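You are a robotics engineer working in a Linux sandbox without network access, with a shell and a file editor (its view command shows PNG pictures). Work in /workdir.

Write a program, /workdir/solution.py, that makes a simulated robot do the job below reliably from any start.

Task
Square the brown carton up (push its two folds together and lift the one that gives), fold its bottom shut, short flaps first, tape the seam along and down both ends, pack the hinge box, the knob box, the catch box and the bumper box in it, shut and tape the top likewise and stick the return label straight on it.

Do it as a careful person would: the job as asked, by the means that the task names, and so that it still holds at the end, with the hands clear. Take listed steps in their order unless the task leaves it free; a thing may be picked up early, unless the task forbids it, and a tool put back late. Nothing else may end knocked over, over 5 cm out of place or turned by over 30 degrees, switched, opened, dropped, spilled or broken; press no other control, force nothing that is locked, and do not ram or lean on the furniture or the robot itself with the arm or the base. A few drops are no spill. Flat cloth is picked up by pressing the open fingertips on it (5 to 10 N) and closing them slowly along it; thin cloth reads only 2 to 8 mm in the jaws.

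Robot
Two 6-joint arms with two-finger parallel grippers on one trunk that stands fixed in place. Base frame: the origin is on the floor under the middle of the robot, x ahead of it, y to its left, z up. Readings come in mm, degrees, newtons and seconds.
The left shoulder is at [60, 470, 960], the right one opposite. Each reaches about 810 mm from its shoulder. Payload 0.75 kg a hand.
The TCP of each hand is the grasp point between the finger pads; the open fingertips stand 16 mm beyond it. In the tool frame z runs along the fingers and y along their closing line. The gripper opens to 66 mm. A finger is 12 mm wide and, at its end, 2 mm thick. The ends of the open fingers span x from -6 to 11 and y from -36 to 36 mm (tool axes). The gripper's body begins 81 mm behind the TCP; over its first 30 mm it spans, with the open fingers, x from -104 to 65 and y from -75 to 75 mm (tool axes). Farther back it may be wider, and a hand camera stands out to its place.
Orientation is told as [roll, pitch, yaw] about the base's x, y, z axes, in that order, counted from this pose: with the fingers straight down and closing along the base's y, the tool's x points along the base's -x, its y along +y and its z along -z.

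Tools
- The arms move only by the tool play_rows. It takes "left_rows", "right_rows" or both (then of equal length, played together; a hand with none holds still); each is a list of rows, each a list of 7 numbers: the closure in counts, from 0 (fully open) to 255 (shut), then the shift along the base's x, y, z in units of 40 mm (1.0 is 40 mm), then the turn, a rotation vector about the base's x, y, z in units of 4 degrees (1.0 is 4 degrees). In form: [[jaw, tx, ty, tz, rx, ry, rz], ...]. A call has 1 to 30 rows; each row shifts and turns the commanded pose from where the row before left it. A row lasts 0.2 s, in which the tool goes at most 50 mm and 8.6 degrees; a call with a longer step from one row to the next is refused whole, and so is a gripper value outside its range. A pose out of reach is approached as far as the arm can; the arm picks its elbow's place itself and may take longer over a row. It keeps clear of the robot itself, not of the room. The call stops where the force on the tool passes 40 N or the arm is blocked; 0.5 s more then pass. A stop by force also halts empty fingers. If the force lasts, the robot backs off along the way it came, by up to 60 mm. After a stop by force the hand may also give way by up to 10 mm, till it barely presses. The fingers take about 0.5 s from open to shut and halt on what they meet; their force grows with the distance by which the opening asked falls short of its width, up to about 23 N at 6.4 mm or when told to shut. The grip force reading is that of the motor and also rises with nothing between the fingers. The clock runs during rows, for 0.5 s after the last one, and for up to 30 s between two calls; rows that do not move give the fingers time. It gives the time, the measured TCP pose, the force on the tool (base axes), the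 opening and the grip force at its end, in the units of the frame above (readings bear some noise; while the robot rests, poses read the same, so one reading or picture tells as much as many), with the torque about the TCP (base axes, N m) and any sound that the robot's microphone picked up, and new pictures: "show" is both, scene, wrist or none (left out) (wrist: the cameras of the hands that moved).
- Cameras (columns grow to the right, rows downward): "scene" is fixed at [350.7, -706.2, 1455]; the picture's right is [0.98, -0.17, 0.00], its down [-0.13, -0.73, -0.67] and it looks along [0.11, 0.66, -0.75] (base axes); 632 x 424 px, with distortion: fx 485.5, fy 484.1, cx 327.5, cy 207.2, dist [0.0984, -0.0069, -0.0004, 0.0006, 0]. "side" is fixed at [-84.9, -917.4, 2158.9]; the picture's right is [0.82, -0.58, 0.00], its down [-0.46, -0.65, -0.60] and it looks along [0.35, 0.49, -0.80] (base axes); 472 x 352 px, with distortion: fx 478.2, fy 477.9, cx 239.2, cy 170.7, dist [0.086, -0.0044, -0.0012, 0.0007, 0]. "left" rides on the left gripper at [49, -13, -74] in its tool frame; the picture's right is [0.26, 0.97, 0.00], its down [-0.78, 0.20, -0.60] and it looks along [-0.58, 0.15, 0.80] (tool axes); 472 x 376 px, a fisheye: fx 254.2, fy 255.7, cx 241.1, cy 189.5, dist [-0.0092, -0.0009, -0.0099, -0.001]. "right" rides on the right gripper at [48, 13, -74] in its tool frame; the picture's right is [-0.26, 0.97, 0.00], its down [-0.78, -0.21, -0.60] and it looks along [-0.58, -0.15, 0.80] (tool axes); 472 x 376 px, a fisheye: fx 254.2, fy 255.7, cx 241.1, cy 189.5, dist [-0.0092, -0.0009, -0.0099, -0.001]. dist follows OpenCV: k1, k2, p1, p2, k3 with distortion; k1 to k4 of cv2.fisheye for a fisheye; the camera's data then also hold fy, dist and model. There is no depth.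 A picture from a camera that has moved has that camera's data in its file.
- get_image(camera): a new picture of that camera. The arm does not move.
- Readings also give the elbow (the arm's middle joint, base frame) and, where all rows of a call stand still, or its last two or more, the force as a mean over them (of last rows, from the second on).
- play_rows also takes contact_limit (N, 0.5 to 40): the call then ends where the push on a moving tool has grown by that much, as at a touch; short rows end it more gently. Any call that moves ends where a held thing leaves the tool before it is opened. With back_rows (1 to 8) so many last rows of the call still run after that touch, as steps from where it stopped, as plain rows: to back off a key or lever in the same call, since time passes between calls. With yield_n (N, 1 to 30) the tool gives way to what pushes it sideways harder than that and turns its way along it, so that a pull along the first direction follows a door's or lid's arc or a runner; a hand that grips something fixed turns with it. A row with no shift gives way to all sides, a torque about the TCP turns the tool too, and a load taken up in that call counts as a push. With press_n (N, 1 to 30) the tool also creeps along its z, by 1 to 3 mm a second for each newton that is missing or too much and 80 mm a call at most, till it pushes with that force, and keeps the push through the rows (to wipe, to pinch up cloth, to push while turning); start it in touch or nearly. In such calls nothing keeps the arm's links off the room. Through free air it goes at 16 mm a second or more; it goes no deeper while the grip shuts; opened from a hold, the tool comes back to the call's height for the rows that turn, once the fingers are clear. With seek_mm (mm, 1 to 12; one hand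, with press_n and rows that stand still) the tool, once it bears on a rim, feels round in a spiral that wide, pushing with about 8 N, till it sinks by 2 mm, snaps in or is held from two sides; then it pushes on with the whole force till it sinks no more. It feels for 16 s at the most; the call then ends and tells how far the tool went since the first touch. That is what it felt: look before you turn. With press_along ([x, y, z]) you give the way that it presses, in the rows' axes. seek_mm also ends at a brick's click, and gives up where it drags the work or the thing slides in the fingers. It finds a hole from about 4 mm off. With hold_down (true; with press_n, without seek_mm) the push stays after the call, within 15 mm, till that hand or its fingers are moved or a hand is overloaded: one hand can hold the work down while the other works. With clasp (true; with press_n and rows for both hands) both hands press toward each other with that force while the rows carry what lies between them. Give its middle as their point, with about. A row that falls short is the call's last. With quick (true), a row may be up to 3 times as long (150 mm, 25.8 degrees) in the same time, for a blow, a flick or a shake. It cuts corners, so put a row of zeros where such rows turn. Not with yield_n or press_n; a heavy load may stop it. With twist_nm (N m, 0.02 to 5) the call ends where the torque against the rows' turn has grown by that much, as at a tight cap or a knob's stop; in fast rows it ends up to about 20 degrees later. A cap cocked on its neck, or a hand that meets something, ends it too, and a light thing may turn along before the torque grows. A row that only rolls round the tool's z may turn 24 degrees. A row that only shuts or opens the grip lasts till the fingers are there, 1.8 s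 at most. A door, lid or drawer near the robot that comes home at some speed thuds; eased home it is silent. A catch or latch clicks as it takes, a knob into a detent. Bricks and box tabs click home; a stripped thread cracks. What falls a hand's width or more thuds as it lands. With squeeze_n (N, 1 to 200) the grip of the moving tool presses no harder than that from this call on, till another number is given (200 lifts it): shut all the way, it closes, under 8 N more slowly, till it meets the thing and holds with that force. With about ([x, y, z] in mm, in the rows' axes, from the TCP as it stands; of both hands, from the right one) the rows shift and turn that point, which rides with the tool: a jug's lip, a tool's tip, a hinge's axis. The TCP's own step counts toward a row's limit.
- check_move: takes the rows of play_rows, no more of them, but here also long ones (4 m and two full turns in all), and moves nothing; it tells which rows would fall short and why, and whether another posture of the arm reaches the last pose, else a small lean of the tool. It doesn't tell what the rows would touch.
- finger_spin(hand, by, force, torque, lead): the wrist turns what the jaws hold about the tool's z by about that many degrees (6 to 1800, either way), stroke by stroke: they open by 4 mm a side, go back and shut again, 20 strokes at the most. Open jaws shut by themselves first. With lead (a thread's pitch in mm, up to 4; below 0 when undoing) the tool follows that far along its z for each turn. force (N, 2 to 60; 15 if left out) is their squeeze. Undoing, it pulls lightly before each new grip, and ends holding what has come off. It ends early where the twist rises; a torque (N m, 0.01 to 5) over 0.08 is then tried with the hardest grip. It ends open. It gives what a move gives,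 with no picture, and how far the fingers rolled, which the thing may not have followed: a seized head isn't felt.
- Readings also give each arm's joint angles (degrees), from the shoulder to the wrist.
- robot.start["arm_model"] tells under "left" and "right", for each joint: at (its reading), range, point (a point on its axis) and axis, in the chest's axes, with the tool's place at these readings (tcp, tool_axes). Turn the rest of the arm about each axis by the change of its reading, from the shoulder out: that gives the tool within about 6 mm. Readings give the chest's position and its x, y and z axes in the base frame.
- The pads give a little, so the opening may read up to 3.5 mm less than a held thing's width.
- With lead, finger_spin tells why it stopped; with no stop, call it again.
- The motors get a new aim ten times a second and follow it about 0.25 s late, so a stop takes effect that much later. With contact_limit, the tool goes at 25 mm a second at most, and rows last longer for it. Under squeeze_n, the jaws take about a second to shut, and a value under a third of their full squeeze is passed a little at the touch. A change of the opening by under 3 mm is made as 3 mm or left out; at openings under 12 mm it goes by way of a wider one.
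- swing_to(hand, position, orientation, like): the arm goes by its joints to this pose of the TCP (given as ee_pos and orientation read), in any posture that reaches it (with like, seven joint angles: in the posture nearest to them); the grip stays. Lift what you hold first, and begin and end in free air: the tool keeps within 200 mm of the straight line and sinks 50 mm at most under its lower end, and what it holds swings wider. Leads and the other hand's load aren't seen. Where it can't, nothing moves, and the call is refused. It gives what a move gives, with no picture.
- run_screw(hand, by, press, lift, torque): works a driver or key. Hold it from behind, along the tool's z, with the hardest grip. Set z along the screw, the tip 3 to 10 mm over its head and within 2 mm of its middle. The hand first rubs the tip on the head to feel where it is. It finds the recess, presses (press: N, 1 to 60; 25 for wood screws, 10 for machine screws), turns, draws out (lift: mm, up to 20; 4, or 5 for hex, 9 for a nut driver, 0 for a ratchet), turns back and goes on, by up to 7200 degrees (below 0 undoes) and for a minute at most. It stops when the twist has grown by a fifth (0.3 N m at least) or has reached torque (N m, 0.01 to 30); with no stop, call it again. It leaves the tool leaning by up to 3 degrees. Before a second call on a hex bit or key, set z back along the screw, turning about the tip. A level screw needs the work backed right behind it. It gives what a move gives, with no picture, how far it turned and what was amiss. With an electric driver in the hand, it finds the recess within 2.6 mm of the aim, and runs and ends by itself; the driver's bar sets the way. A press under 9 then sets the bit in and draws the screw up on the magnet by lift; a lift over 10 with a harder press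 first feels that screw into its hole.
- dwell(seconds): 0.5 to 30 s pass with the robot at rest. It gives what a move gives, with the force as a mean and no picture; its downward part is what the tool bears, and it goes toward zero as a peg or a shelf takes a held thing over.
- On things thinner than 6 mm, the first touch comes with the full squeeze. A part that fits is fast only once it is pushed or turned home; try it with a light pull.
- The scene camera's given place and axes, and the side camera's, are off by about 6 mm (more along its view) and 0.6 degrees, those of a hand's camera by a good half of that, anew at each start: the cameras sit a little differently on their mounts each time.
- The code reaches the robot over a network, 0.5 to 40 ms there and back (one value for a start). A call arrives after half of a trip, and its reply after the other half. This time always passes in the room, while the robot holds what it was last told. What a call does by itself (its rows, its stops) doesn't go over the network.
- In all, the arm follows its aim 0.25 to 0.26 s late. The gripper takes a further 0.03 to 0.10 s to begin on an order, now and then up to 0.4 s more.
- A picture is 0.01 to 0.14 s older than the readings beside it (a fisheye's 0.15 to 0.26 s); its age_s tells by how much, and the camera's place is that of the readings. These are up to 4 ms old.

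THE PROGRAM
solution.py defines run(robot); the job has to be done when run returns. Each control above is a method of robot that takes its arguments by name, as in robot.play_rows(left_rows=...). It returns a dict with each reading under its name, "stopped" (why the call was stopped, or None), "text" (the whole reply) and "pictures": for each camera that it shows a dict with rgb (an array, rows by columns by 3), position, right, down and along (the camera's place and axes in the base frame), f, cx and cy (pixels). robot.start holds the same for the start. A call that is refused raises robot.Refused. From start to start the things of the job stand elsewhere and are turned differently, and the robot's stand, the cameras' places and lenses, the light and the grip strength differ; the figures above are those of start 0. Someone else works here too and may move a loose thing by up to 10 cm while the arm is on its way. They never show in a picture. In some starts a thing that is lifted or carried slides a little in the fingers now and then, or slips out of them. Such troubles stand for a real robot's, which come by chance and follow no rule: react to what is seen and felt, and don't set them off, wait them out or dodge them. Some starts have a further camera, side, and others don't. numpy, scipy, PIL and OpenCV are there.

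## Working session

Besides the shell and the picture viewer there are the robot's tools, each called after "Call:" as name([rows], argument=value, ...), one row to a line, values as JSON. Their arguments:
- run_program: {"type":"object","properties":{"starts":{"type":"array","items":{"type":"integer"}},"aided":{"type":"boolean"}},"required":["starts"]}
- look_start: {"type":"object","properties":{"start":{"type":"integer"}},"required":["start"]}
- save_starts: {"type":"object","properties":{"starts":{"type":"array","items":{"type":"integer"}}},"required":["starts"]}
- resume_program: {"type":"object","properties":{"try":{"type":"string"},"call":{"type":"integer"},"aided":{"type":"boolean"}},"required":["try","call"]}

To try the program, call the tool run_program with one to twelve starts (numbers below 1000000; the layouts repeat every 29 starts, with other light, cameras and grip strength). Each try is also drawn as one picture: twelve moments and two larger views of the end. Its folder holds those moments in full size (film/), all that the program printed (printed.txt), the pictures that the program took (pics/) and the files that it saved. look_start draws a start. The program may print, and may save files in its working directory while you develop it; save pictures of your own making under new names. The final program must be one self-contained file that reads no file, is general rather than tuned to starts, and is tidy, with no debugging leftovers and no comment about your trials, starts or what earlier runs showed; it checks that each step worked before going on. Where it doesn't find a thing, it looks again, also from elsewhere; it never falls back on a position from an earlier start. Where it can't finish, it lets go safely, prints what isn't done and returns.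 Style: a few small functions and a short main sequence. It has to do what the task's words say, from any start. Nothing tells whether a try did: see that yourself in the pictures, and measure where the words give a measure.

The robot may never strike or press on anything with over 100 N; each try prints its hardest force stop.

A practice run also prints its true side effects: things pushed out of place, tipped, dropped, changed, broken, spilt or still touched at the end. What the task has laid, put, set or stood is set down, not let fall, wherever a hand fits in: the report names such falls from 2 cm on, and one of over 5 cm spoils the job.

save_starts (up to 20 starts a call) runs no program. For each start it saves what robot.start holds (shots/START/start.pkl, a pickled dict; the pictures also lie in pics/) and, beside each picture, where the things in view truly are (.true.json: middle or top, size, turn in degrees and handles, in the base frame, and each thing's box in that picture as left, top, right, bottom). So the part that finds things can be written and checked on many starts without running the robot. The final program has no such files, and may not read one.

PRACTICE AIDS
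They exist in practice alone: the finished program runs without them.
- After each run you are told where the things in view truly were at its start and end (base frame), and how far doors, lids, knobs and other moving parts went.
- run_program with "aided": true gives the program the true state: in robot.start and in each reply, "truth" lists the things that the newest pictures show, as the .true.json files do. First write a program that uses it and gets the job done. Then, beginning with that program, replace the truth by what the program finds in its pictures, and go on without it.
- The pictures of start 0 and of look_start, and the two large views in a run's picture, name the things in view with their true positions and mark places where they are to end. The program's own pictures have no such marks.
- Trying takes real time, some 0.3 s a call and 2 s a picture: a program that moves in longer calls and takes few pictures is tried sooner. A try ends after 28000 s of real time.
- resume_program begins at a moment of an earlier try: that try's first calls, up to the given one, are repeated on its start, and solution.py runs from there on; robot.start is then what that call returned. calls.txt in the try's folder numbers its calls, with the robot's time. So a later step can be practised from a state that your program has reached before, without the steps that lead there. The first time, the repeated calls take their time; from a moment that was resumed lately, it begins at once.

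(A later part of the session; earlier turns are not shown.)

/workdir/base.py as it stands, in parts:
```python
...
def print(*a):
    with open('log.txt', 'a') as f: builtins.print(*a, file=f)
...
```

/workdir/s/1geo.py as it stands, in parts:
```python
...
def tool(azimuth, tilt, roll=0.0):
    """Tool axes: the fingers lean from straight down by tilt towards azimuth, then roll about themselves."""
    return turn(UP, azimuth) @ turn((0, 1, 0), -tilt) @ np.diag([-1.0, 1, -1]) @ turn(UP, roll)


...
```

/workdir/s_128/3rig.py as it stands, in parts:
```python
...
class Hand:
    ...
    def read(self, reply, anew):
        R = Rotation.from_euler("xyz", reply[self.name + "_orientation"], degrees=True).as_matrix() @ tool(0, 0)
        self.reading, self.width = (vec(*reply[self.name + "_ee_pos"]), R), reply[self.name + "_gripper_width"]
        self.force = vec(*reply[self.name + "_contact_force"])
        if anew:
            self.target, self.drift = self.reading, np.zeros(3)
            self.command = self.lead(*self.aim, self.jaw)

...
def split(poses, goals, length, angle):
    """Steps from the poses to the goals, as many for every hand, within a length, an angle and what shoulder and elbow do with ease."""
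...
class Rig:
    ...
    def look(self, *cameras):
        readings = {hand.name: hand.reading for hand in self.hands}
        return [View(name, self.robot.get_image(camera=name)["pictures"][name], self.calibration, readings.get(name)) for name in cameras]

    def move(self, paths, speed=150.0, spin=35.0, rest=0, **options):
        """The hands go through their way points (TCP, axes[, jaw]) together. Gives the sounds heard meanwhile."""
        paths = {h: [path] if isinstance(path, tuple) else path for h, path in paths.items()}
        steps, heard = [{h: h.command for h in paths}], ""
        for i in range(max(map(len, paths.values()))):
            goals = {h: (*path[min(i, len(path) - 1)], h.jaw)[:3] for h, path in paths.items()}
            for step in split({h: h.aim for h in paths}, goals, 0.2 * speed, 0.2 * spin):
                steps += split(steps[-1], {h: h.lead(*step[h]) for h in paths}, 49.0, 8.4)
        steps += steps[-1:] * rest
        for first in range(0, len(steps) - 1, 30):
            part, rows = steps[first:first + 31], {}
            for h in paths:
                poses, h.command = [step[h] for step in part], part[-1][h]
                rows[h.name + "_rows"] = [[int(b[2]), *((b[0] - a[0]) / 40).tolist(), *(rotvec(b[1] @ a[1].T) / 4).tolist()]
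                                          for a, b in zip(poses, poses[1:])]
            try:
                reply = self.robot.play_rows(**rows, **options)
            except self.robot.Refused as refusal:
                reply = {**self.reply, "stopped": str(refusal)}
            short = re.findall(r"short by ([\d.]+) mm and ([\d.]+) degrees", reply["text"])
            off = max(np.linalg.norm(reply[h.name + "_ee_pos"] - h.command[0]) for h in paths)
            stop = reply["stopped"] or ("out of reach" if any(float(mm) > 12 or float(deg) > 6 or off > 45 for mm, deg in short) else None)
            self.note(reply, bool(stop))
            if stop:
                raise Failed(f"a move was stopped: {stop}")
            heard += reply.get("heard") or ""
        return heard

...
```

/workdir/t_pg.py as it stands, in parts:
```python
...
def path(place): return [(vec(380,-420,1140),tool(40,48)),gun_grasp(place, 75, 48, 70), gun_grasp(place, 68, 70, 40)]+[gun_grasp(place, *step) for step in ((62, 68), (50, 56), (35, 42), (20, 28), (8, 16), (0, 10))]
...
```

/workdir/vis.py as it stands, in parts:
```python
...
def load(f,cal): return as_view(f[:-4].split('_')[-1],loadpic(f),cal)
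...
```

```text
truly, at the start (base frame, mm): brown carton middle [454.0, -170.0, 742.0], turned -54.0 degrees; hinge box middle [547.0, 23.0, 755.0], turned 12.0 degrees; brown carton inside top [418.0, -196.0, 818.0], turned -54.0 degrees; knob box middle [399.0, 52.0, 760.0], turned -135.0 degrees; catch box middle [496.0, 230.0, 754.0], turned -48.0 degrees; bumper box middle [526.0, 116.0, 752.0], turned -15.0 degrees; return label middle [627.0, 166.0, 815.0], turned -100.0 degrees; brown carton left bottom flap middle [365.0, -192.0, 748.0], turned to 0.0 degrees (shut 90.0, open 0.0); brown carton left wall middle [433.0, -142.0, 748.0], turned to 2.0 degrees (shut 90.0, open 0.0); brown carton front bottom flap middle [383.0, -222.0, 742.0], turned to 0.0 degrees (shut 90.0, open 0.0); brown carton left top flap middle [502.0, -91.0, 748.0], turned to 0.0 degrees (shut 90.0, open 0.0); brown carton front top flap middle [526.0, -117.0, 742.0], turned to 0.0 degrees (shut 90.0, open 0.0); label feeder middle [653.0, 162.0, 777.0], turned -100.0 degrees; brown carton back bottom flap middle [471.0, -343.0, 751.0], turned to 0.0 degrees (shut 90.0, open 0.0)
truly, at the end (base frame, mm): brown carton middle [457.0, -140.0, 792.0], turned -49.0 degrees; return label middle [435.0, -170.0, 845.0], turned -137.0 degrees; brown carton back top flap middle [371.0, -218.0, 843.0], turned to 89.9 degrees (shut 90.0, open 0.0); brown carton right top flap middle [448.0, -247.0, 839.0], turned to 90.0 degrees (shut 90.0, open 0.0); brown carton back wall middle [343.0, -243.0, 792.0], turned to 90.6 degrees (shut 90.0, open 0.0); brown carton right wall middle [474.0, -275.0, 792.0], turned to 89.4 degrees (shut 90.0, open 0.0); brown carton front top flap middle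 [428.0, -165.0, 843.0], turned to 90.3 degrees (shut 90.0, open 0.0); brown carton left top flap middle [351.0, -136.0, 839.0], turned to 90.0 degrees (shut 90.0, open 0.0); brown carton back bottom flap middle [371.0, -218.0, 742.0], turned to 90.0 degrees (shut 90.0, open 0.0); brown carton left wall middle [326.0, -108.0, 792.0], turned to 89.4 degrees (shut 90.0, open 0.0); blue tape gun middle [531.0, -592.0, 769.0], turned 2.0 degrees; label feeder middle [653.0, 162.0, 777.0], turned -100.0 degrees
truly, parts that move: brown carton left bottom flap turns from 90 (shut) to 0 (open) degrees: 0 at the start, 0 to 160.5 on the way, 89.9 at the end; brown carton left wall turns from 90 (shut) to 0 (open) degrees: 2 at the start, 2 to 135 on the way, 89.4 at the end; brown carton front bottom flap turns from 90 (shut) to 0 (open) degrees: 0 at the start, -0.6 to 90.9 on the way, 90.3 at the end; brown carton left top flap turns from 90 (shut) to 0 (open) degrees: 0 at the start, 0 to 146.3 on the way, 90 at the end; brown carton front top flap turns from 90 (shut) to 0 (open) degrees: 0 at the start, -98 to 90.5 on the way, 90.3 at the end; brown carton back bottom flap turns from 90 (shut) to 0 (open) degrees: 0 at the start, -11 to 90.9 on the way, 90 at the end; brown carton back wall turns from 90 (shut) to 0 (open) degrees: 178 at the start, 45 to 178 on the way, 90.6 at the end; brown carton right bottom flap turns from 90 (shut) to 0 (open) degrees: -0 at the start, -0 to 160.3 on the way, 89.7 at the end
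The carton is packed, taped and labelled.

start 194: the program ran to its end; ended at 1059 s after 545 calls; force stops 0; side effects: none; picture: runs/128_start194/film.png
truly, at the start (base frame, mm): brown carton middle [500.0, -135.0, 742.0], turned -90.0 degrees; hinge box middle [400.0, 75.0, 755.0], turned 4.0 degrees; brown carton inside top [455.0, -135.0, 818.0], turned -90.0 degrees; knob box middle [371.0, 194.0, 760.0], turned 13.0 degrees; catch box middle [525.0, 44.0, 754.0], turned 118.0 degrees; bumper box middle [507.0, 203.0, 752.0], turned 85.0 degrees; return label middle [620.0, 155.0, 815.0], turned -90.0 degrees; brown carton front bottom flap middle [411.0, -135.0, 742.0], turned to 0.0 degrees (shut 90.0, open 0.0); brown carton left bottom flap middle [415.0, -100.0, 748.0], turned to 0.0 degrees (shut 90.0, open 0.0); brown carton back bottom flap middle [411.0, -285.0, 751.0], turned to 0.0 degrees (shut 90.0, open 0.0); brown carton right bottom flap middle [415.0, -320.0, 744.0], turned to -0.0 degrees (shut 90.0, open 0.0); brown carton left wall middle [500.0, -100.0, 748.0], turned to 2.0 degrees (shut 90.0, open 0.0); brown carton back wall middle [500.0, -285.0, 751.0], turned to 178.0 degrees (shut 90.0, open 0.0); brown carton right wall middle [500.0, -320.0, 744.0], turned to 2.0 degrees (shut 90.0, open 0.0); brown carton left top flap middle [585.0, -100.0, 748.0], turned to 0.0 degrees (shut 90.0, open 0.0); brown carton front top flap middle [589.0, -135.0, 742.0], turned to 0.0 degrees (shut 90.0, open 0.0)
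truly, at the end (base frame, mm): brown carton middle [450.0, -136.0, 792.0], turned -49.0 degrees; return label middle [424.0, -164.0, 845.0], turned -137.0 degrees; brown carton back top flap middle [367.0, -216.0, 843.0], turned to 89.9 degrees (shut 90.0, open 0.0); brown carton right top flap middle [441.0, -245.0, 839.0], turned to 90.0 degrees (shut 90.0, open 0.0); brown carton back wall middle [338.0, -241.0, 792.0], turned to 92.5 degrees (shut 90.0, open 0.0); brown carton right wall middle [467.0, -273.0, 792.0], turned to 87.5 degrees (shut 90.0, open 0.0); brown carton front top flap middle [421.0, -161.0, 843.0], turned to 90.3 degrees (shut 90.0, open 0.0); brown carton left top flap middle [347.0, -132.0, 839.0], turned to 90.0 degrees (shut 90.0, open 0.0); brown carton left wall middle [321.0, -104.0, 792.0], turned to 87.5 degrees (shut 90.0, open 0.0); blue tape gun middle [526.0, -528.0, 769.0], turned 10.0 degrees; label feeder middle [646.0, 155.0, 777.0], turned -90.0 degrees
truly, parts that move: brown carton front bottom flap turns from 90 (shut) to 0 (open) degrees: 0 at the start, -0.8 to 90.6 on the way, 90 at the end; brown carton left bottom flap turns from 90 (shut) to 0 (open) degrees: 0 at the start, 0 to 159.8 on the way, 89.9 at the end; brown carton back bottom flap turns from 90 (shut) to 0 (open) degrees: 0 at the start, -10.8 to 90.5 on the way, 90 at the end; brown carton right bottom flap turns from 90 (shut) to 0 (open) degrees: -0 at the start, -0 to 158.6 on the way, 89.7 at the end; brown carton left wall turns from 90 (shut) to 0 (open) degrees: 2 at the start, 2 to 135 on the way, 87.5 at the end; brown carton back wall turns from 90 (shut) to 0 (open) degrees: 178 at the start, 45 to 178 on the way, 92.5 at the end; brown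 carton right wall turns from 90 (shut) to 0 (open) degrees: 2 at the start, 2 to 135 on the way, 87.5 at the end; brown carton left top flap turns from 90 (shut) to 0 (open) degrees: 0 at the start, 0 to 146.3 on the way, 90 at the end
The carton is packed, taped and labelled.

start 195: the program ran to its end; ended at 998 s after 515 calls; force stops 0; side effects: none; picture: runs/128_start195/film.png
truly, at the start (base frame, mm): brown carton middle [415.0, -151.0, 742.0], turned -78.0 degrees; hinge box middle [333.0, 44.0, 755.0], turned -78.0 degrees; brown carton inside top [372.0, -160.0, 818.0], turned -78.0 degrees; knob box middle [344.0, 241.0, 760.0], turned 56.0 degrees; catch box middle [474.0, 77.0, 754.0], turned 22.0 degrees; bumper box middle [453.0, 182.0, 752.0], turned 44.0 degrees; return label middle [577.0, 128.0, 815.0], turned -92.0 degrees; brown carton left bottom flap middle [325.0, -135.0, 748.0], turned to 0.0 degrees (shut 90.0, open 0.0); brown carton front bottom flap middle [328.0, -170.0, 742.0], turned to 0.0 degrees (shut 90.0, open 0.0); brown carton left wall middle [408.0, -117.0, 748.0], turned to 2.0 degrees (shut 90.0, open 0.0); brown carton back bottom flap middle [360.0, -316.0, 751.0], turned to 0.0 degrees (shut 90.0, open 0.0); brown carton left top flap middle [491.0, -99.0, 748.0], turned to 0.0 degrees (shut 90.0, open 0.0); brown carton back wall middle [447.0, -298.0, 751.0], turned to 178.0 degrees (shut 90.0, open 0.0); brown carton front top flap middle [502.0, -132.0, 742.0], turned to 0.0 degrees (shut 90.0, open 0.0); brown carton right bottom flap middle [371.0, -350.0, 744.0], turned to -0.0 degrees (shut 90.0, open 0.0); brown carton right wall middle [454.0, -332.0, 744.0], turned to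 2.0 degrees (shut 90.0, open 0.0)
truly, at the end (base frame, mm): brown carton middle [452.0, -138.0, 792.0], turned -49.0 degrees; return label middle [423.0, -168.0, 845.0], turned -138.0 degrees; brown carton back top flap middle [368.0, -217.0, 843.0], turned to 90.0 degrees (shut 90.0, open 0.0); brown carton right top flap middle [443.0, -246.0, 839.0], turned to 90.0 degrees (shut 90.0, open 0.0); brown carton back wall middle [339.0, -242.0, 792.0], turned to 92.0 degrees (shut 90.0, open 0.0); brown carton right wall middle [468.0, -275.0, 792.0], turned to 88.0 degrees (shut 90.0, open 0.0); brown carton front top flap middle [423.0, -163.0, 843.0], turned to 90.3 degrees (shut 90.0, open 0.0); brown carton left top flap middle [348.0, -133.0, 839.0], turned to 90.0 degrees (shut 90.0, open 0.0); brown carton left wall middle [323.0, -105.0, 792.0], turned to 88.0 degrees (shut 90.0, open 0.0); label feeder middle [603.0, 127.0, 777.0], turned -92.0 degrees; blue tape gun middle [581.0, -559.0, 769.0], turned 11.0 degrees
truly, parts that move: brown carton left bottom flap turns from 90 (shut) to 0 (open) degrees: 0 at the start, 0 to 158.5 on the way, 89.7 at the end; brown carton front bottom flap turns from 90 (shut) to 0 (open) degrees: 0 at the start, -0.2 to 90.8 on the way, 90 at the end; brown carton left wall turns from 90 (shut) to 0 (open) degrees: 2 at the start, 2 to 135 on the way, 88 at the end; brown carton back bottom flap turns from 90 (shut) to 0 (open) degrees: 0 at the start, -10.2 to 90.8 on the way, 90 at the end; brown carton left top flap turns from 90 (shut) to 0 (open) degrees: 0 at the start, 0 to 145.6 on the way, 90 at the end; brown carton back wall turns from 90 (shut) to 0 (open) degrees: 178 at the start, 45 to 178 on the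 way, 92 at the end; brown carton front top flap turns from 90 (shut) to 0 (open) degrees: 0 at the start, -87.7 to 90.3 on the way, 90.3 at the end; brown carton right bottom flap turns from 90 (shut) to 0 (open) degrees: -0 at the start, -0 to 158.4 on the way, 89.7 at the end
The carton is packed, taped and labelled.
```

```bash
cd /workdir; python3 - <<'E'
import cv2, glob, os, numpy as np
ims=[]
for n in (176,181,182,188,189,190,191,192,193,194,195):
    d=f'runs/128_start{n}/pics'
    num=lambda f:int(os.path.basename(f).split('_')[0])
    l=sorted(glob.glob(d+'/*_left.png'),key=num)[-1]; r=sorted(glob.glob(d+'/*_right.png'),key=num)[-1]
    for f in (l,r):
        im=cv2.imread(f)[90:376,60:420].copy(); cv2.putText(im,f'{n} {os.path.basename(f)[:-4]}',(3,14),0,0.5,(0,255,255),1); ims.append(im)
while len(ims)%6: ims.append(np.zeros_like(ims[0]))
cv2.imwrite('v/a.png',np.vstack([np.hstack(ims[i:i+6]) for i in range(0,len(ims),6)]))
E
d=runs/128_start183; cat $d/calls.txt | awk '$1>=400' | sed 's/play_rows/p/; s/get_image/i/; s/ s / /' | head -175 | tr '\n' ';'
```

```text
400 751.6 p;401 752.6 p;402 756.7 p;403 761.1 p;404 761.1 i;405 763.1 p;406 763.1 i;407 764.5 p;408 765.9 p;409 767.2 p;410 771.5 p;411 771.5 i;412 771.6 i;413 771.7 i;414 773.0 p;415 775.1 p;416 776.4 p;417 778.4 p;418 779.5 p;419 780.6 p;420 782.4 p;421 783.9 p;422 783.9 i;423 784.0 i;424 784.1 i;425 788.0 p;426 788.1 i;427 788.1 i;428 788.2 i;429 788.3 i;430 794.3 p;431 796.1 p;432 798.1 p;433 799.5 p;434 801.2 p;435 803.0 p;436 804.3 p;437 807.3 p;438 811.2 p;439 811.2 i;440 811.3 i;441 811.4 i;442 811.4 i;443 817.7 p;444 821.2 p;445 822.5 p;446 824.0 p;447 839.5 dwell;448 842.5 p;449 843.4 p;450 847.5 p;451 847.6 i;452 847.6 i;453 847.7 i;454 847.8 i;455 853.8 p;456 855.7 p;457 861.1 p;458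 863.6 p;459 865.0 p;460 866.9 p;461 885.4 dwell;462 887.8 p;463 890.7 p;464 890.8 i;465 890.8 i;466 890.9 i;467 891.0 i;468 896.9 p;469 898.6 p;470 900.5 p;471 901.9 p;472 903.2 p;473 904.5 p;474 905.9 p;475 908.8 p;476 912.8 p;477 912.8 i;478 912.8 i;479 912.9 i;480 913.0 i;481 918.0 p;482 922.8 p;483 922.8 i;484 925.6 p;485 926.9 p;486 928.5 p;487 931.6 p;488 935.3 p;489 938.5 p;490 940.2 p;491 940.2 i;492 943.2 p;493 943.3 i;494 943.3 i;495 943.4 i;496 947.3 p;497 949.9 p;498 956.5 p;499 958.8 p;500 958.9 i;501 959.9 p;502 960.8 p;503 963.4 p;504 964.5 p;505 965.6 p;506 968.1 p;507 968.2 i;508 970.4 p;509 971.3 p;510 972.9 p;511 976.6 p;512 978.3 p;513 984.9 p;514 985.6 p;515 988.7 p;516 990.5 p;517 994.2 p;518 998.6 p;519 1000.3 p;520 1001.4 p;521 1002.6 p;522 1004.3 p;523 1005.4 p;524 1007.4 p;525 1011.3 p;526 1014.3 p;527 1014.3 i;528 1014.3 i;529 1014.4 i;530 1014.5 i;531 1019.3 p;532 1024.2 p;533 1024.2 i;534 1027.0 p;535 1028.3 p;536 1029.9 p;537 1033.0 p;538 1036.7 p;539 1039.9 p;540 1041.6 p;541 1041.6 i;542 1044.7 p;543 1044.7 i;544 1044.7 i;545 1044.8 i;546 1048.7 p;547 1051.2 p;548 1053.3 p;549 1060.0 p;550 1062.2 p;551 1063.5 p;552 1064.7 p;553 1066.2 p;554 1067.7 p;555 1071.7 p;556 1074.6 p;557 1074.7 i;558 1074.7 i;559 1074.8 i;560 1074.8 i;561 1079.8 p;562 1084.8 p;563 1084.8 i;564 1090.2 p;565 1090.2 i;566 1090.3 i;567 1094.1 p;568 1094.1 i;569 1094.2 i;570 1098.0 p;571 1098.0 i;572 1098.1 i;573 1101.1 p;574 1101.1 i;
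```

View /workdir/v/a.png

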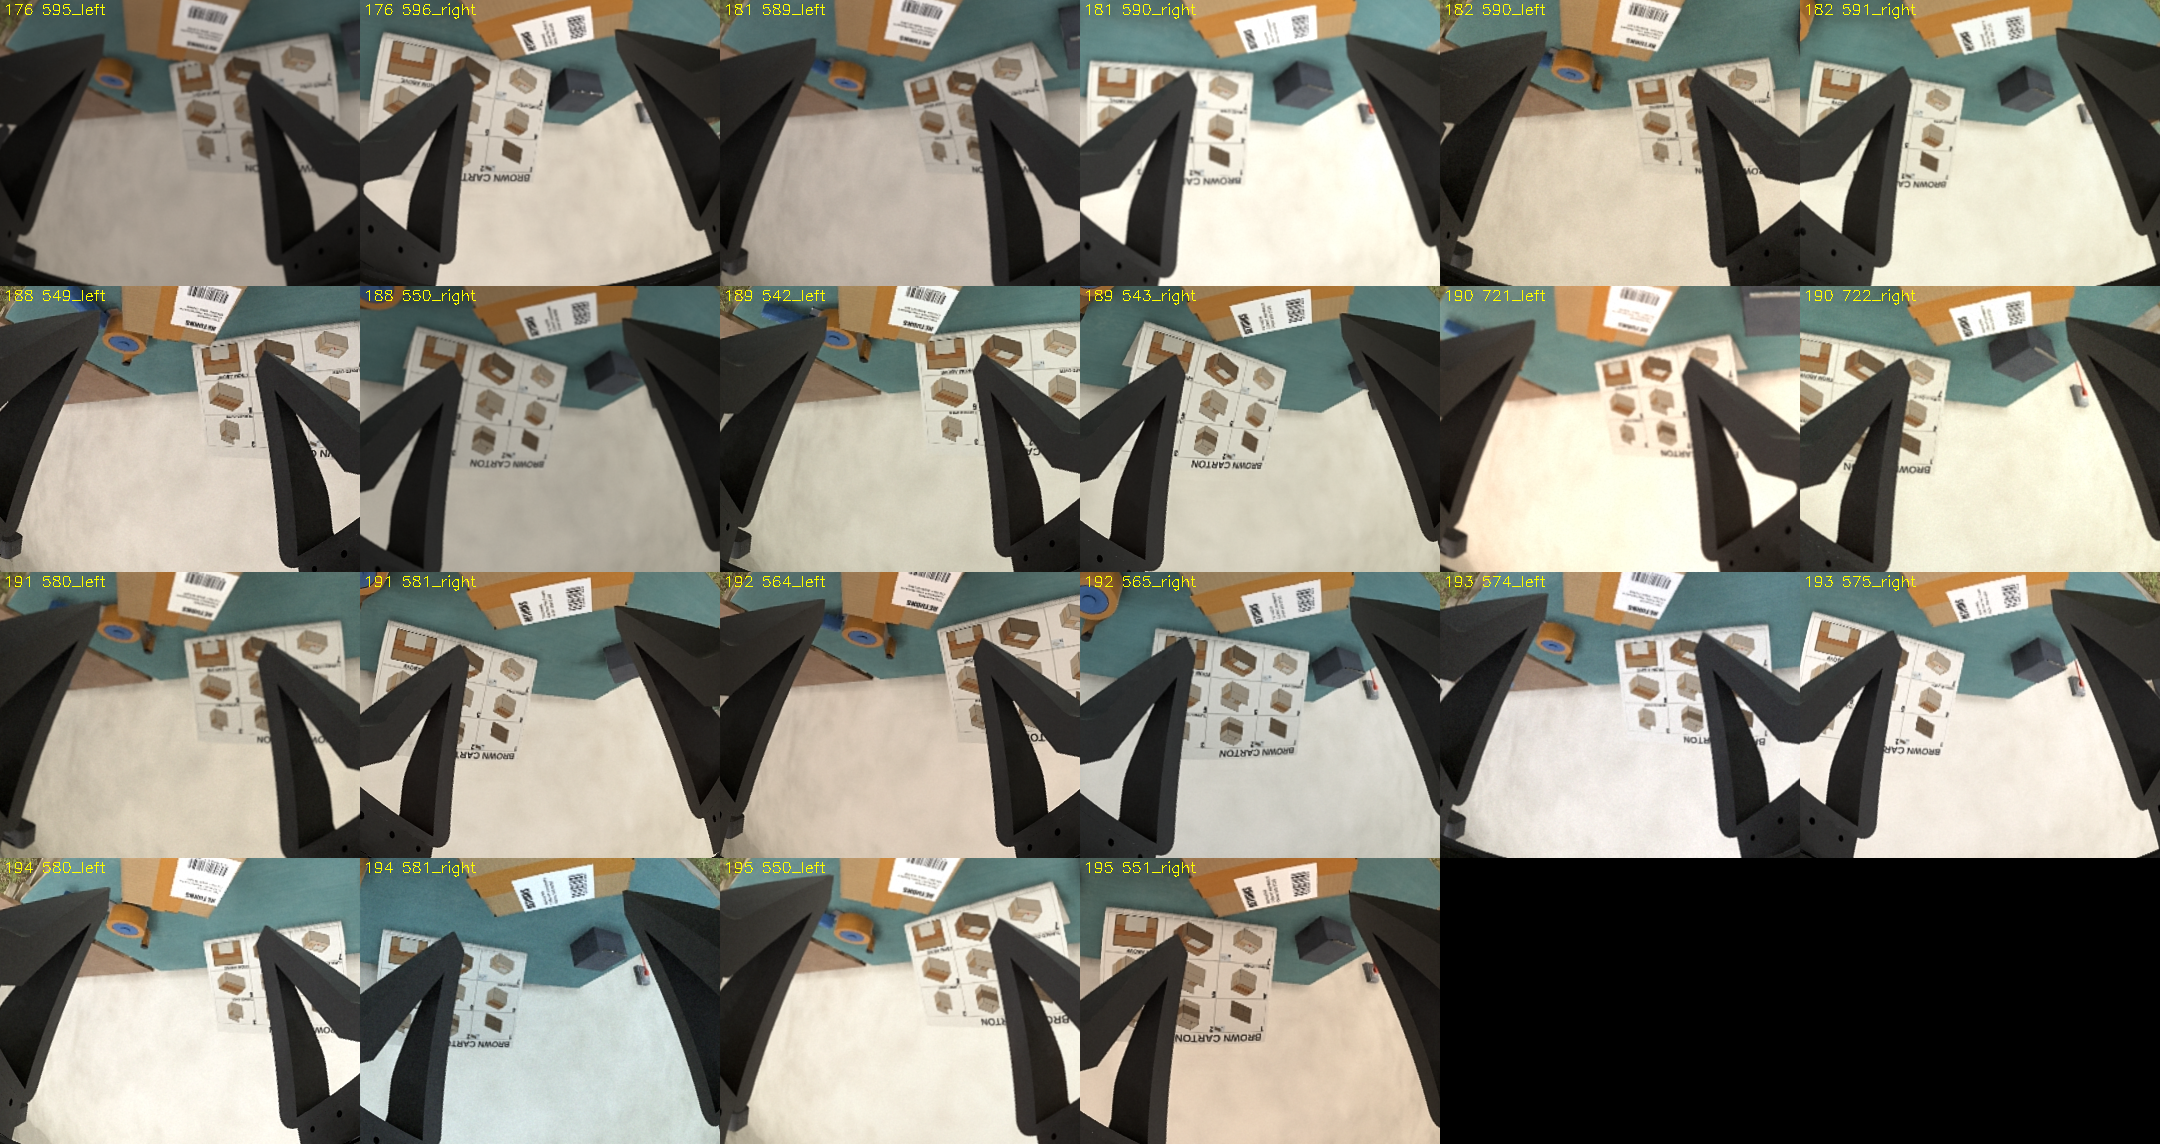

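View /workdir/runs/128_start190/film.png

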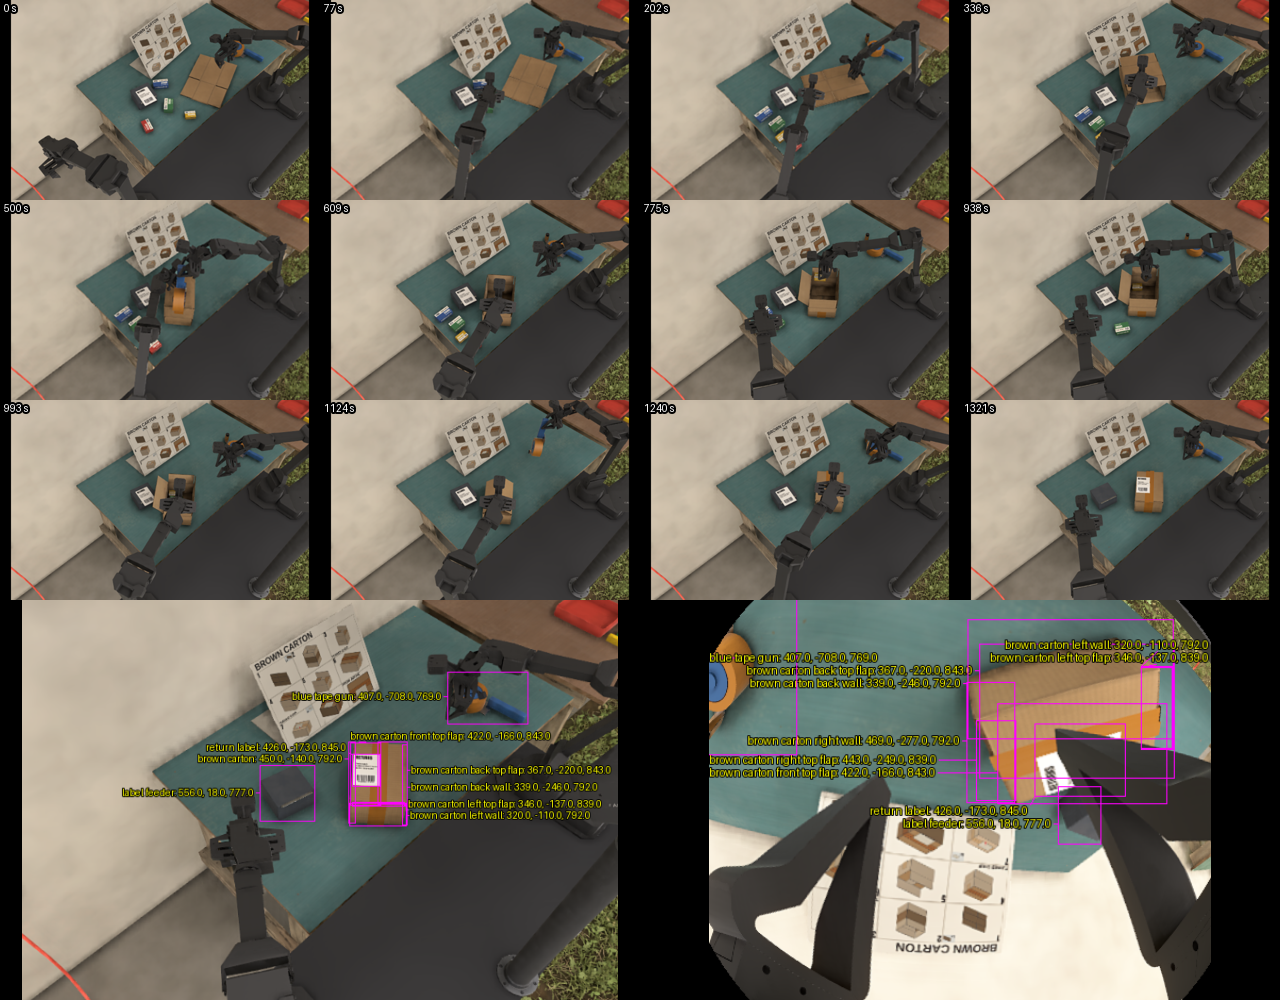

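```bash
cd /workdir; cat > t_legs.py <<'E'
import cv2, glob, os, sys, json, numpy as np
rows=[]
num=lambda f:int(os.path.basename(f).split('_')[0])
for n in sys.argv[2:]:
    d=f'runs/{sys.argv[1]}_start{n}/pics'; ims=[]
    for f in sorted(glob.glob(d+'/*_right.json'),key=num):
        j=json.load(open(f)); a=np.array(j['along']); p=np.array(j['position'])
        l=f'{d}/{num(f)-1:03d}_left.png'
        if os.path.exists(l) and abs(np.degrees(np.arctan2(a[1],a[0]))-90)<28 and p[1]<-250 and num(f)>60 and a[2]<-0.6 and p[2]<1150:
            pair=[cv2.imread(g)[20:230,110:370].copy() for g in (l,f[:-4]+'png')]
            cv2.putText(pair[0],f'{n} {num(f)}',(3,14),0,0.5,(0,255,255),1); ims.append(pair)
    print(n,len(ims))
    ims=(ims[0]+ims[-1]) if ims else [np.zeros((210,260,3),np.uint8)]*4
    rows.append(np.hstack(ims))
if len(rows)%2: rows.append(np.zeros_like(rows[0]))
cv2.imwrite('v/a.png',np.vstack([np.hstack(rows[i:i+2]) for i in range(0,len(rows),2)]))
E
python3 t_legs.py 128 176 181 182 188 189 190 191 192 193 194 195 | tr '\n' ';'; cat e/drop.py; awk '$1>=130 && $1<=260' runs/128_start190/calls.txt | sed 's/play_rows/p/; s/get_image/i/; s/ s / /' | awk '{printf "%s %s%.1f;", $1,$3,$2-t; t=$2}'; echo; awk '$1>=510 && $1<=650' runs/128_start190/calls.txt | sed 's/play_rows/p/; s/get_image/i/; s/ s / /' | awk '{printf "%s %s%.1f;", $1,$3,$2-t; t=$2}'
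```

```text
176 0;181 0;182 0;188 0;189 0;190 0;191 0;192 0;193 0;194 0;195 0;def run(robot):
    job = Job(robot); survey(job); job.park(*job.hands); hand = job.right
    job.carton = Frame(380, -75, -50, (227, 157, 20))
    _hang = hang_gun
    for phase in (0.0, 0.5, 1.0, 2, 0.25, 0.75):
        def hg(job):
            R = tool(40, 50); way = flight(hand, (vec(470, -520, 1050), R), 285)
            if phase == 2: _hang(job); see_held_gun(job); gun_look(job, 'hung')
            else: job.move({hand: way[:1 + int(phase * 7)]}, 120, 30)
        try:
            globals()['hang_gun'] = hg; take_gun(job)
            job.grip(hand, OPEN); job.wait(1.5); job.look('scene', 'right'); t = NOW.get('blue tape gun')
            say('DROP', phase, fm(hand.pose[0]), t and (fm(t['centre']), t['yaw'], t['tilt'], fm(t['handles'][0])))
            withdraw(job)
            globals()['hang_gun'] = _hang
            persist(job, take_gun); see_held_gun(job); gun_look(job, 'hung'); put_gun(job)
        except Failed as e:
            say('LOST', e); break
GUN[0] = 1; cv2.setNumThreads(1)
130 i252.6;131 i0.1;132 p7.5;133 p3.0;134 p1.1;135 p3.0;136 p1.3;137 p3.4;138 i0.0;139 i0.1;140 i0.1;141 p4.4;142 p1.1;143 p2.4;144 p1.5;145 p5.0;146 p3.1;147 i0.1;148 i0.1;149 i0.1;150 p4.6;151 i0.0;152 i0.1;153 p2.9;154 p2.5;155 p1.2;156 p1.0;157 p0.9;158 p1.4;159 p2.5;160 p2.8;161 p3.3;162 p1.7;163 dwell12.5;164 p2.2;165 p1.9;166 p4.2;167 i0.1;168 i0.0;169 i0.1;170 i0.2;171 p2.8;172 i0.0;173 i0.1;174 i0.1;175 i0.1;176 p4.0;177 p4.0;178 p1.3;179 p1.6;180 p4.3;181 p2.4;182 p1.7;183 p1.4;184 p3.8;185 i0.0;186 i0.1;187 i0.1;188 i0.1;189 p2.7;190 i0.1;191 i0.0;192 i0.1;193 i0.2;194 p5.4;195 p3.6;196 p1.4;197 p1.3;198 p1.1;199 dwell10.5;200 p3.0;201 p0.9;202 p4.6;203 i0.0;204 i0.1;205 i0.1;206 i0.1;207 p4.4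;208 p4.3;209 dwell7.5;210 p2.4;211 p2.7;212 i0.1;213 i0.0;214 i0.1;215 i0.1;216 p4.8;217 p5.2;218 i0.0;219 p2.8;220 p1.4;221 p1.3;222 p2.9;223 p1.1;224 p1.6;225 p1.5;226 p3.8;227 p4.0;228 i0.0;229 p2.8;230 p1.3;231 p1.6;232 p3.1;233 p4.6;234 p3.1;235 p1.8;236 i0.0;237 p3.5;238 i0.0;239 i0.1;240 i0.1;241 p3.9;242 p2.7;243 p6.6;244 p2.0;245 i0.0;246 p1.1;247 p0.9;248 p2.6;249 p1.2;250 p1.2;251 p2.5;252 i0.1;253 p2.4;254 p1.6;255 p1.7;256 p3.0;257 p1.8;258 p3.7;259 p6.4;260 i0.0;
510 p952.2;511 i0.1;512 i0.1;513 i0.1;514 p1.2;515 p2.2;516 p1.3;517 p1.8;518 p2.2;519 p1.1;520 p1.8;521 p1.5;522 i0.0;523 i0.1;524 i0.1;525 p4.0;526 i0.0;527 i0.1;528 i0.1;529 i0.1;530 p5.9;531 p1.8;532 p1.9;533 p1.4;534 p1.7;535 p1.8;536 p1.3;537 p3.0;538 p4.0;539 i0.0;540 i0.1;541 i0.1;542 i0.1;543 p5.9;544 p3.5;545 p1.2;546 p1.4;547 dwell15.6;548 p3.1;549 p1.0;550 p4.2;551 i0.0;552 i0.1;553 i0.0;554 i0.1;555 p5.9;556 p2.2;557 p5.8;558 p2.8;559 p1.3;560 p2.0;561 dwell18.5;562 p2.4;563 p3.0;564 i0.0;565 i0.1;566 i0.0;567 i0.1;568 p5.0;569 p5.0;570 i0.0;571 p2.8;572 p1.3;573 p1.4;574 p2.3;575 p1.1;576 p1.5;577 p1.8;578 p3.8;579 p3.7;580 i0.1;581 p2.7;582 p1.4;583 p1.5;584 p3.2;585 p3.7;586 p3.1;587 p1.8;588 i0.0;589 p3.3;590 i0.0;591 i0.1;592 i0.1;593 p3.9;594 p2.5;595 p6.6;596 p2.1;597 i0.1;598 p1.0;599 p1.0;600 p0.9;601 p2.6;602 p1.1;603 p1.2;604 p2.5;605 i0.1;606 p2.2;607 p1.6;608 p1.7;609 p3.3;610 p1.8;611 p3.7;612 p6.4;613 i0.1;614 p3.0;615 p1.0;616 p2.1;617 p1.6;618 p1.7;619 p6.6;620 p1.8;621 p3.7;622 p3.2;623 p1.7;624 p3.8;625 p5.0;626 p1.9;627 p1.2;628 p4.2;629 i0.0;630 i0.1;631 i0.1;632 i0.1;633 p4.0;634 i0.1;635 i0.1;636 i0.0;637 i0.2;638 p4.0;639 p1.7;640 p2.0;641 p1.4;642 p2.1;643 p2.2;644 p1.3;645 p3.0;646 p4.0;647 i0.0;648 i0.1;649 i0.1;650 i0.2;
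```

View /workdir/v/a.png

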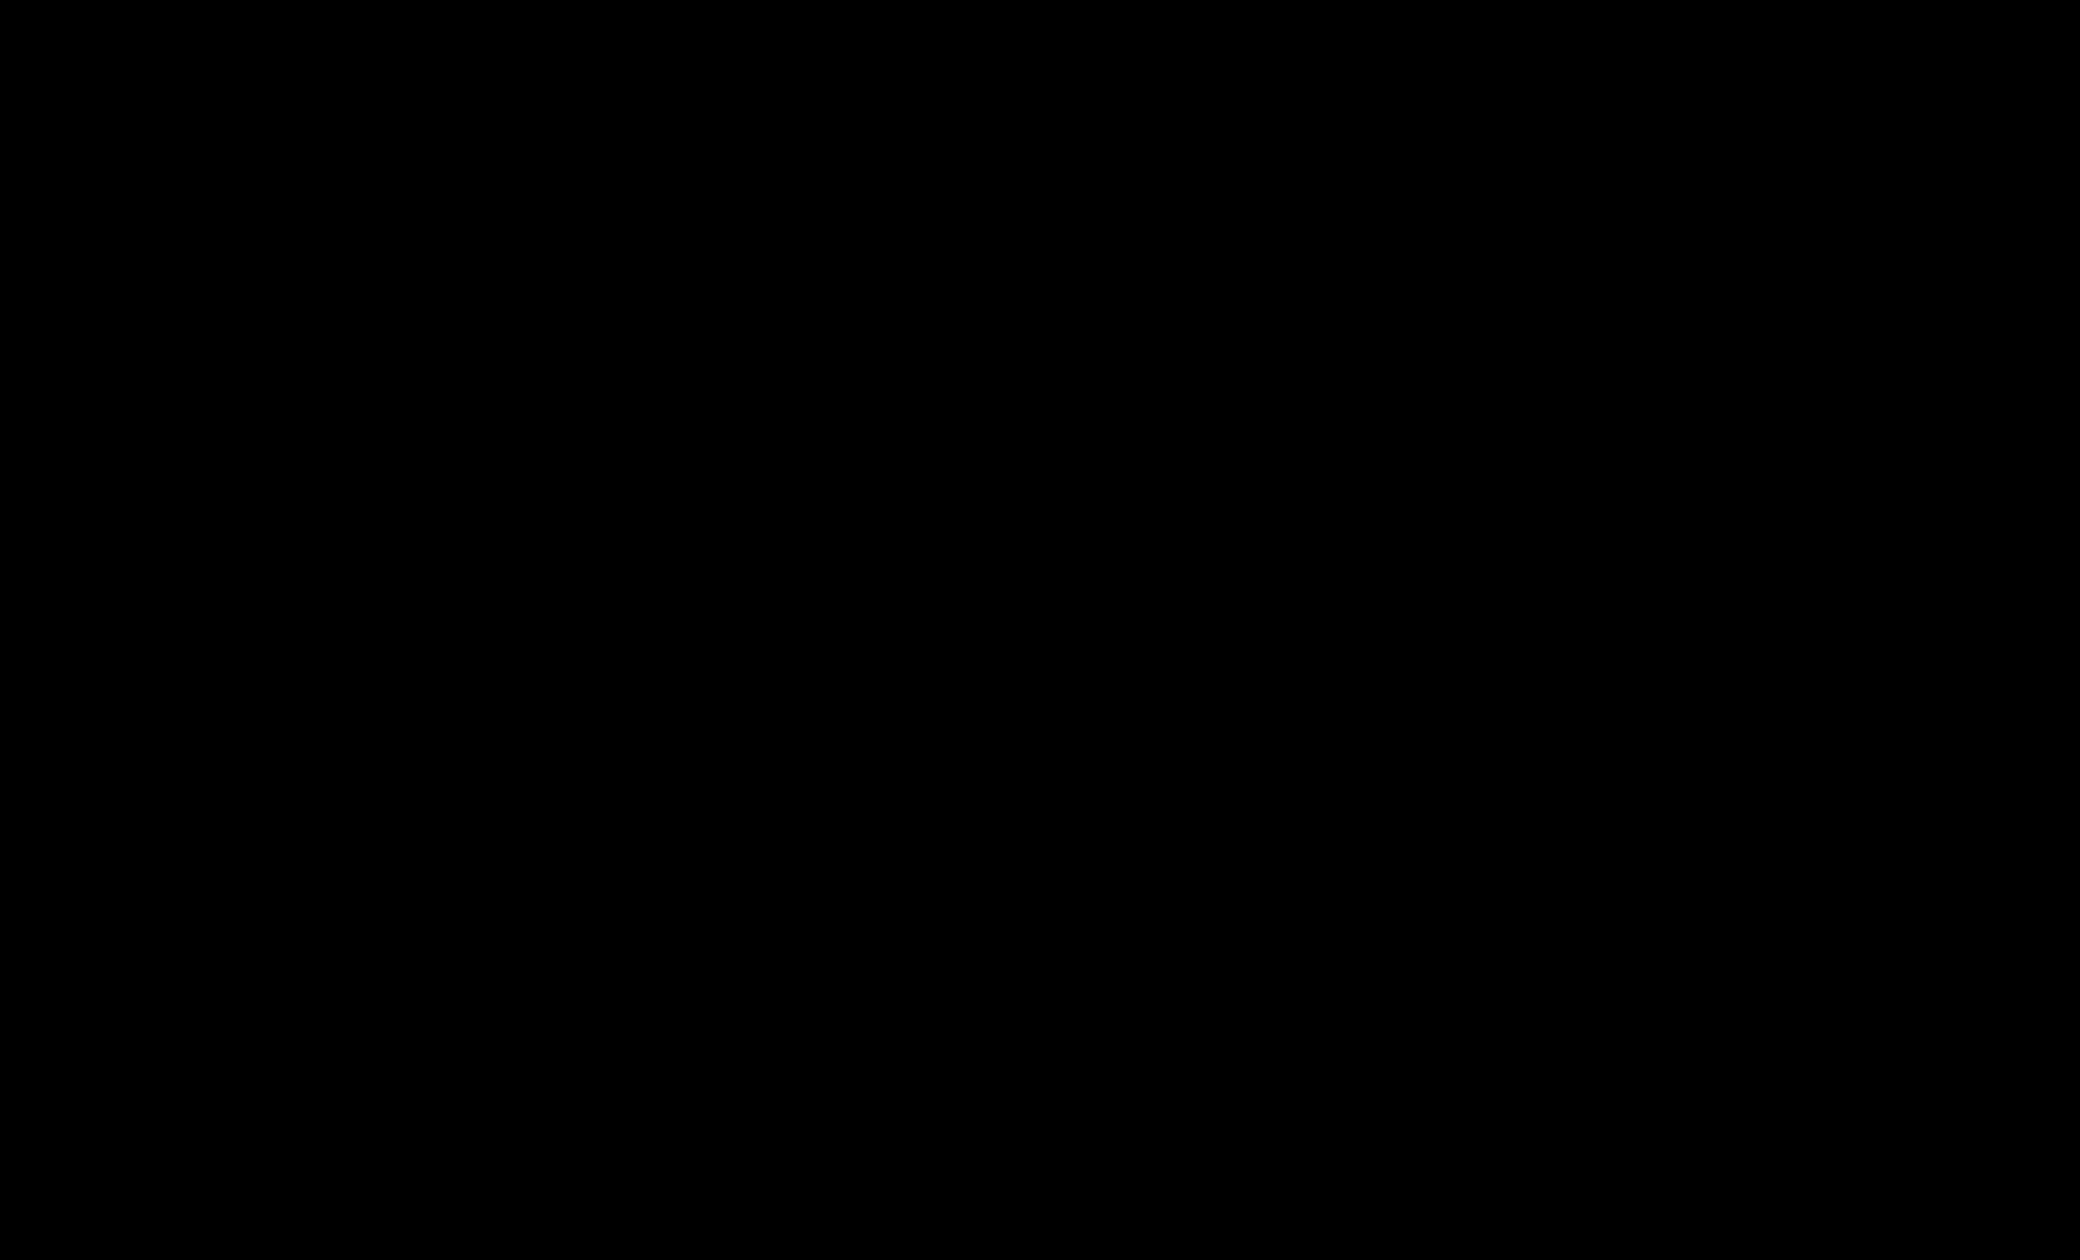

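```bash
cd /workdir; python3 - <<'E'
s=open('t_legs.py').read()
s=s.replace("rows=[]\n","import solution as S\nwant=S.tool(90,48)@np.array([-0.58,-0.15,0.80])\nrows=[]\n",1)
s=s.replace("abs(np.degrees(np.arctan2(a[1],a[0]))-90)<28 and p[1]<-250 and num(f)>60 and a[2]<-0.6 and p[2]<1150","a@want>0.99 and num(f)>60")
open('t_legs.py','w').write(s)
E
python3 t_legs.py 128 176 181 182 188 189 190 191 192 193 194 195 | tr '\n' ';'
```

```text
176 2;181 2;182 2;188 2;189 2;190 2;191 2;192 2;193 2;194 2;195 2;
```

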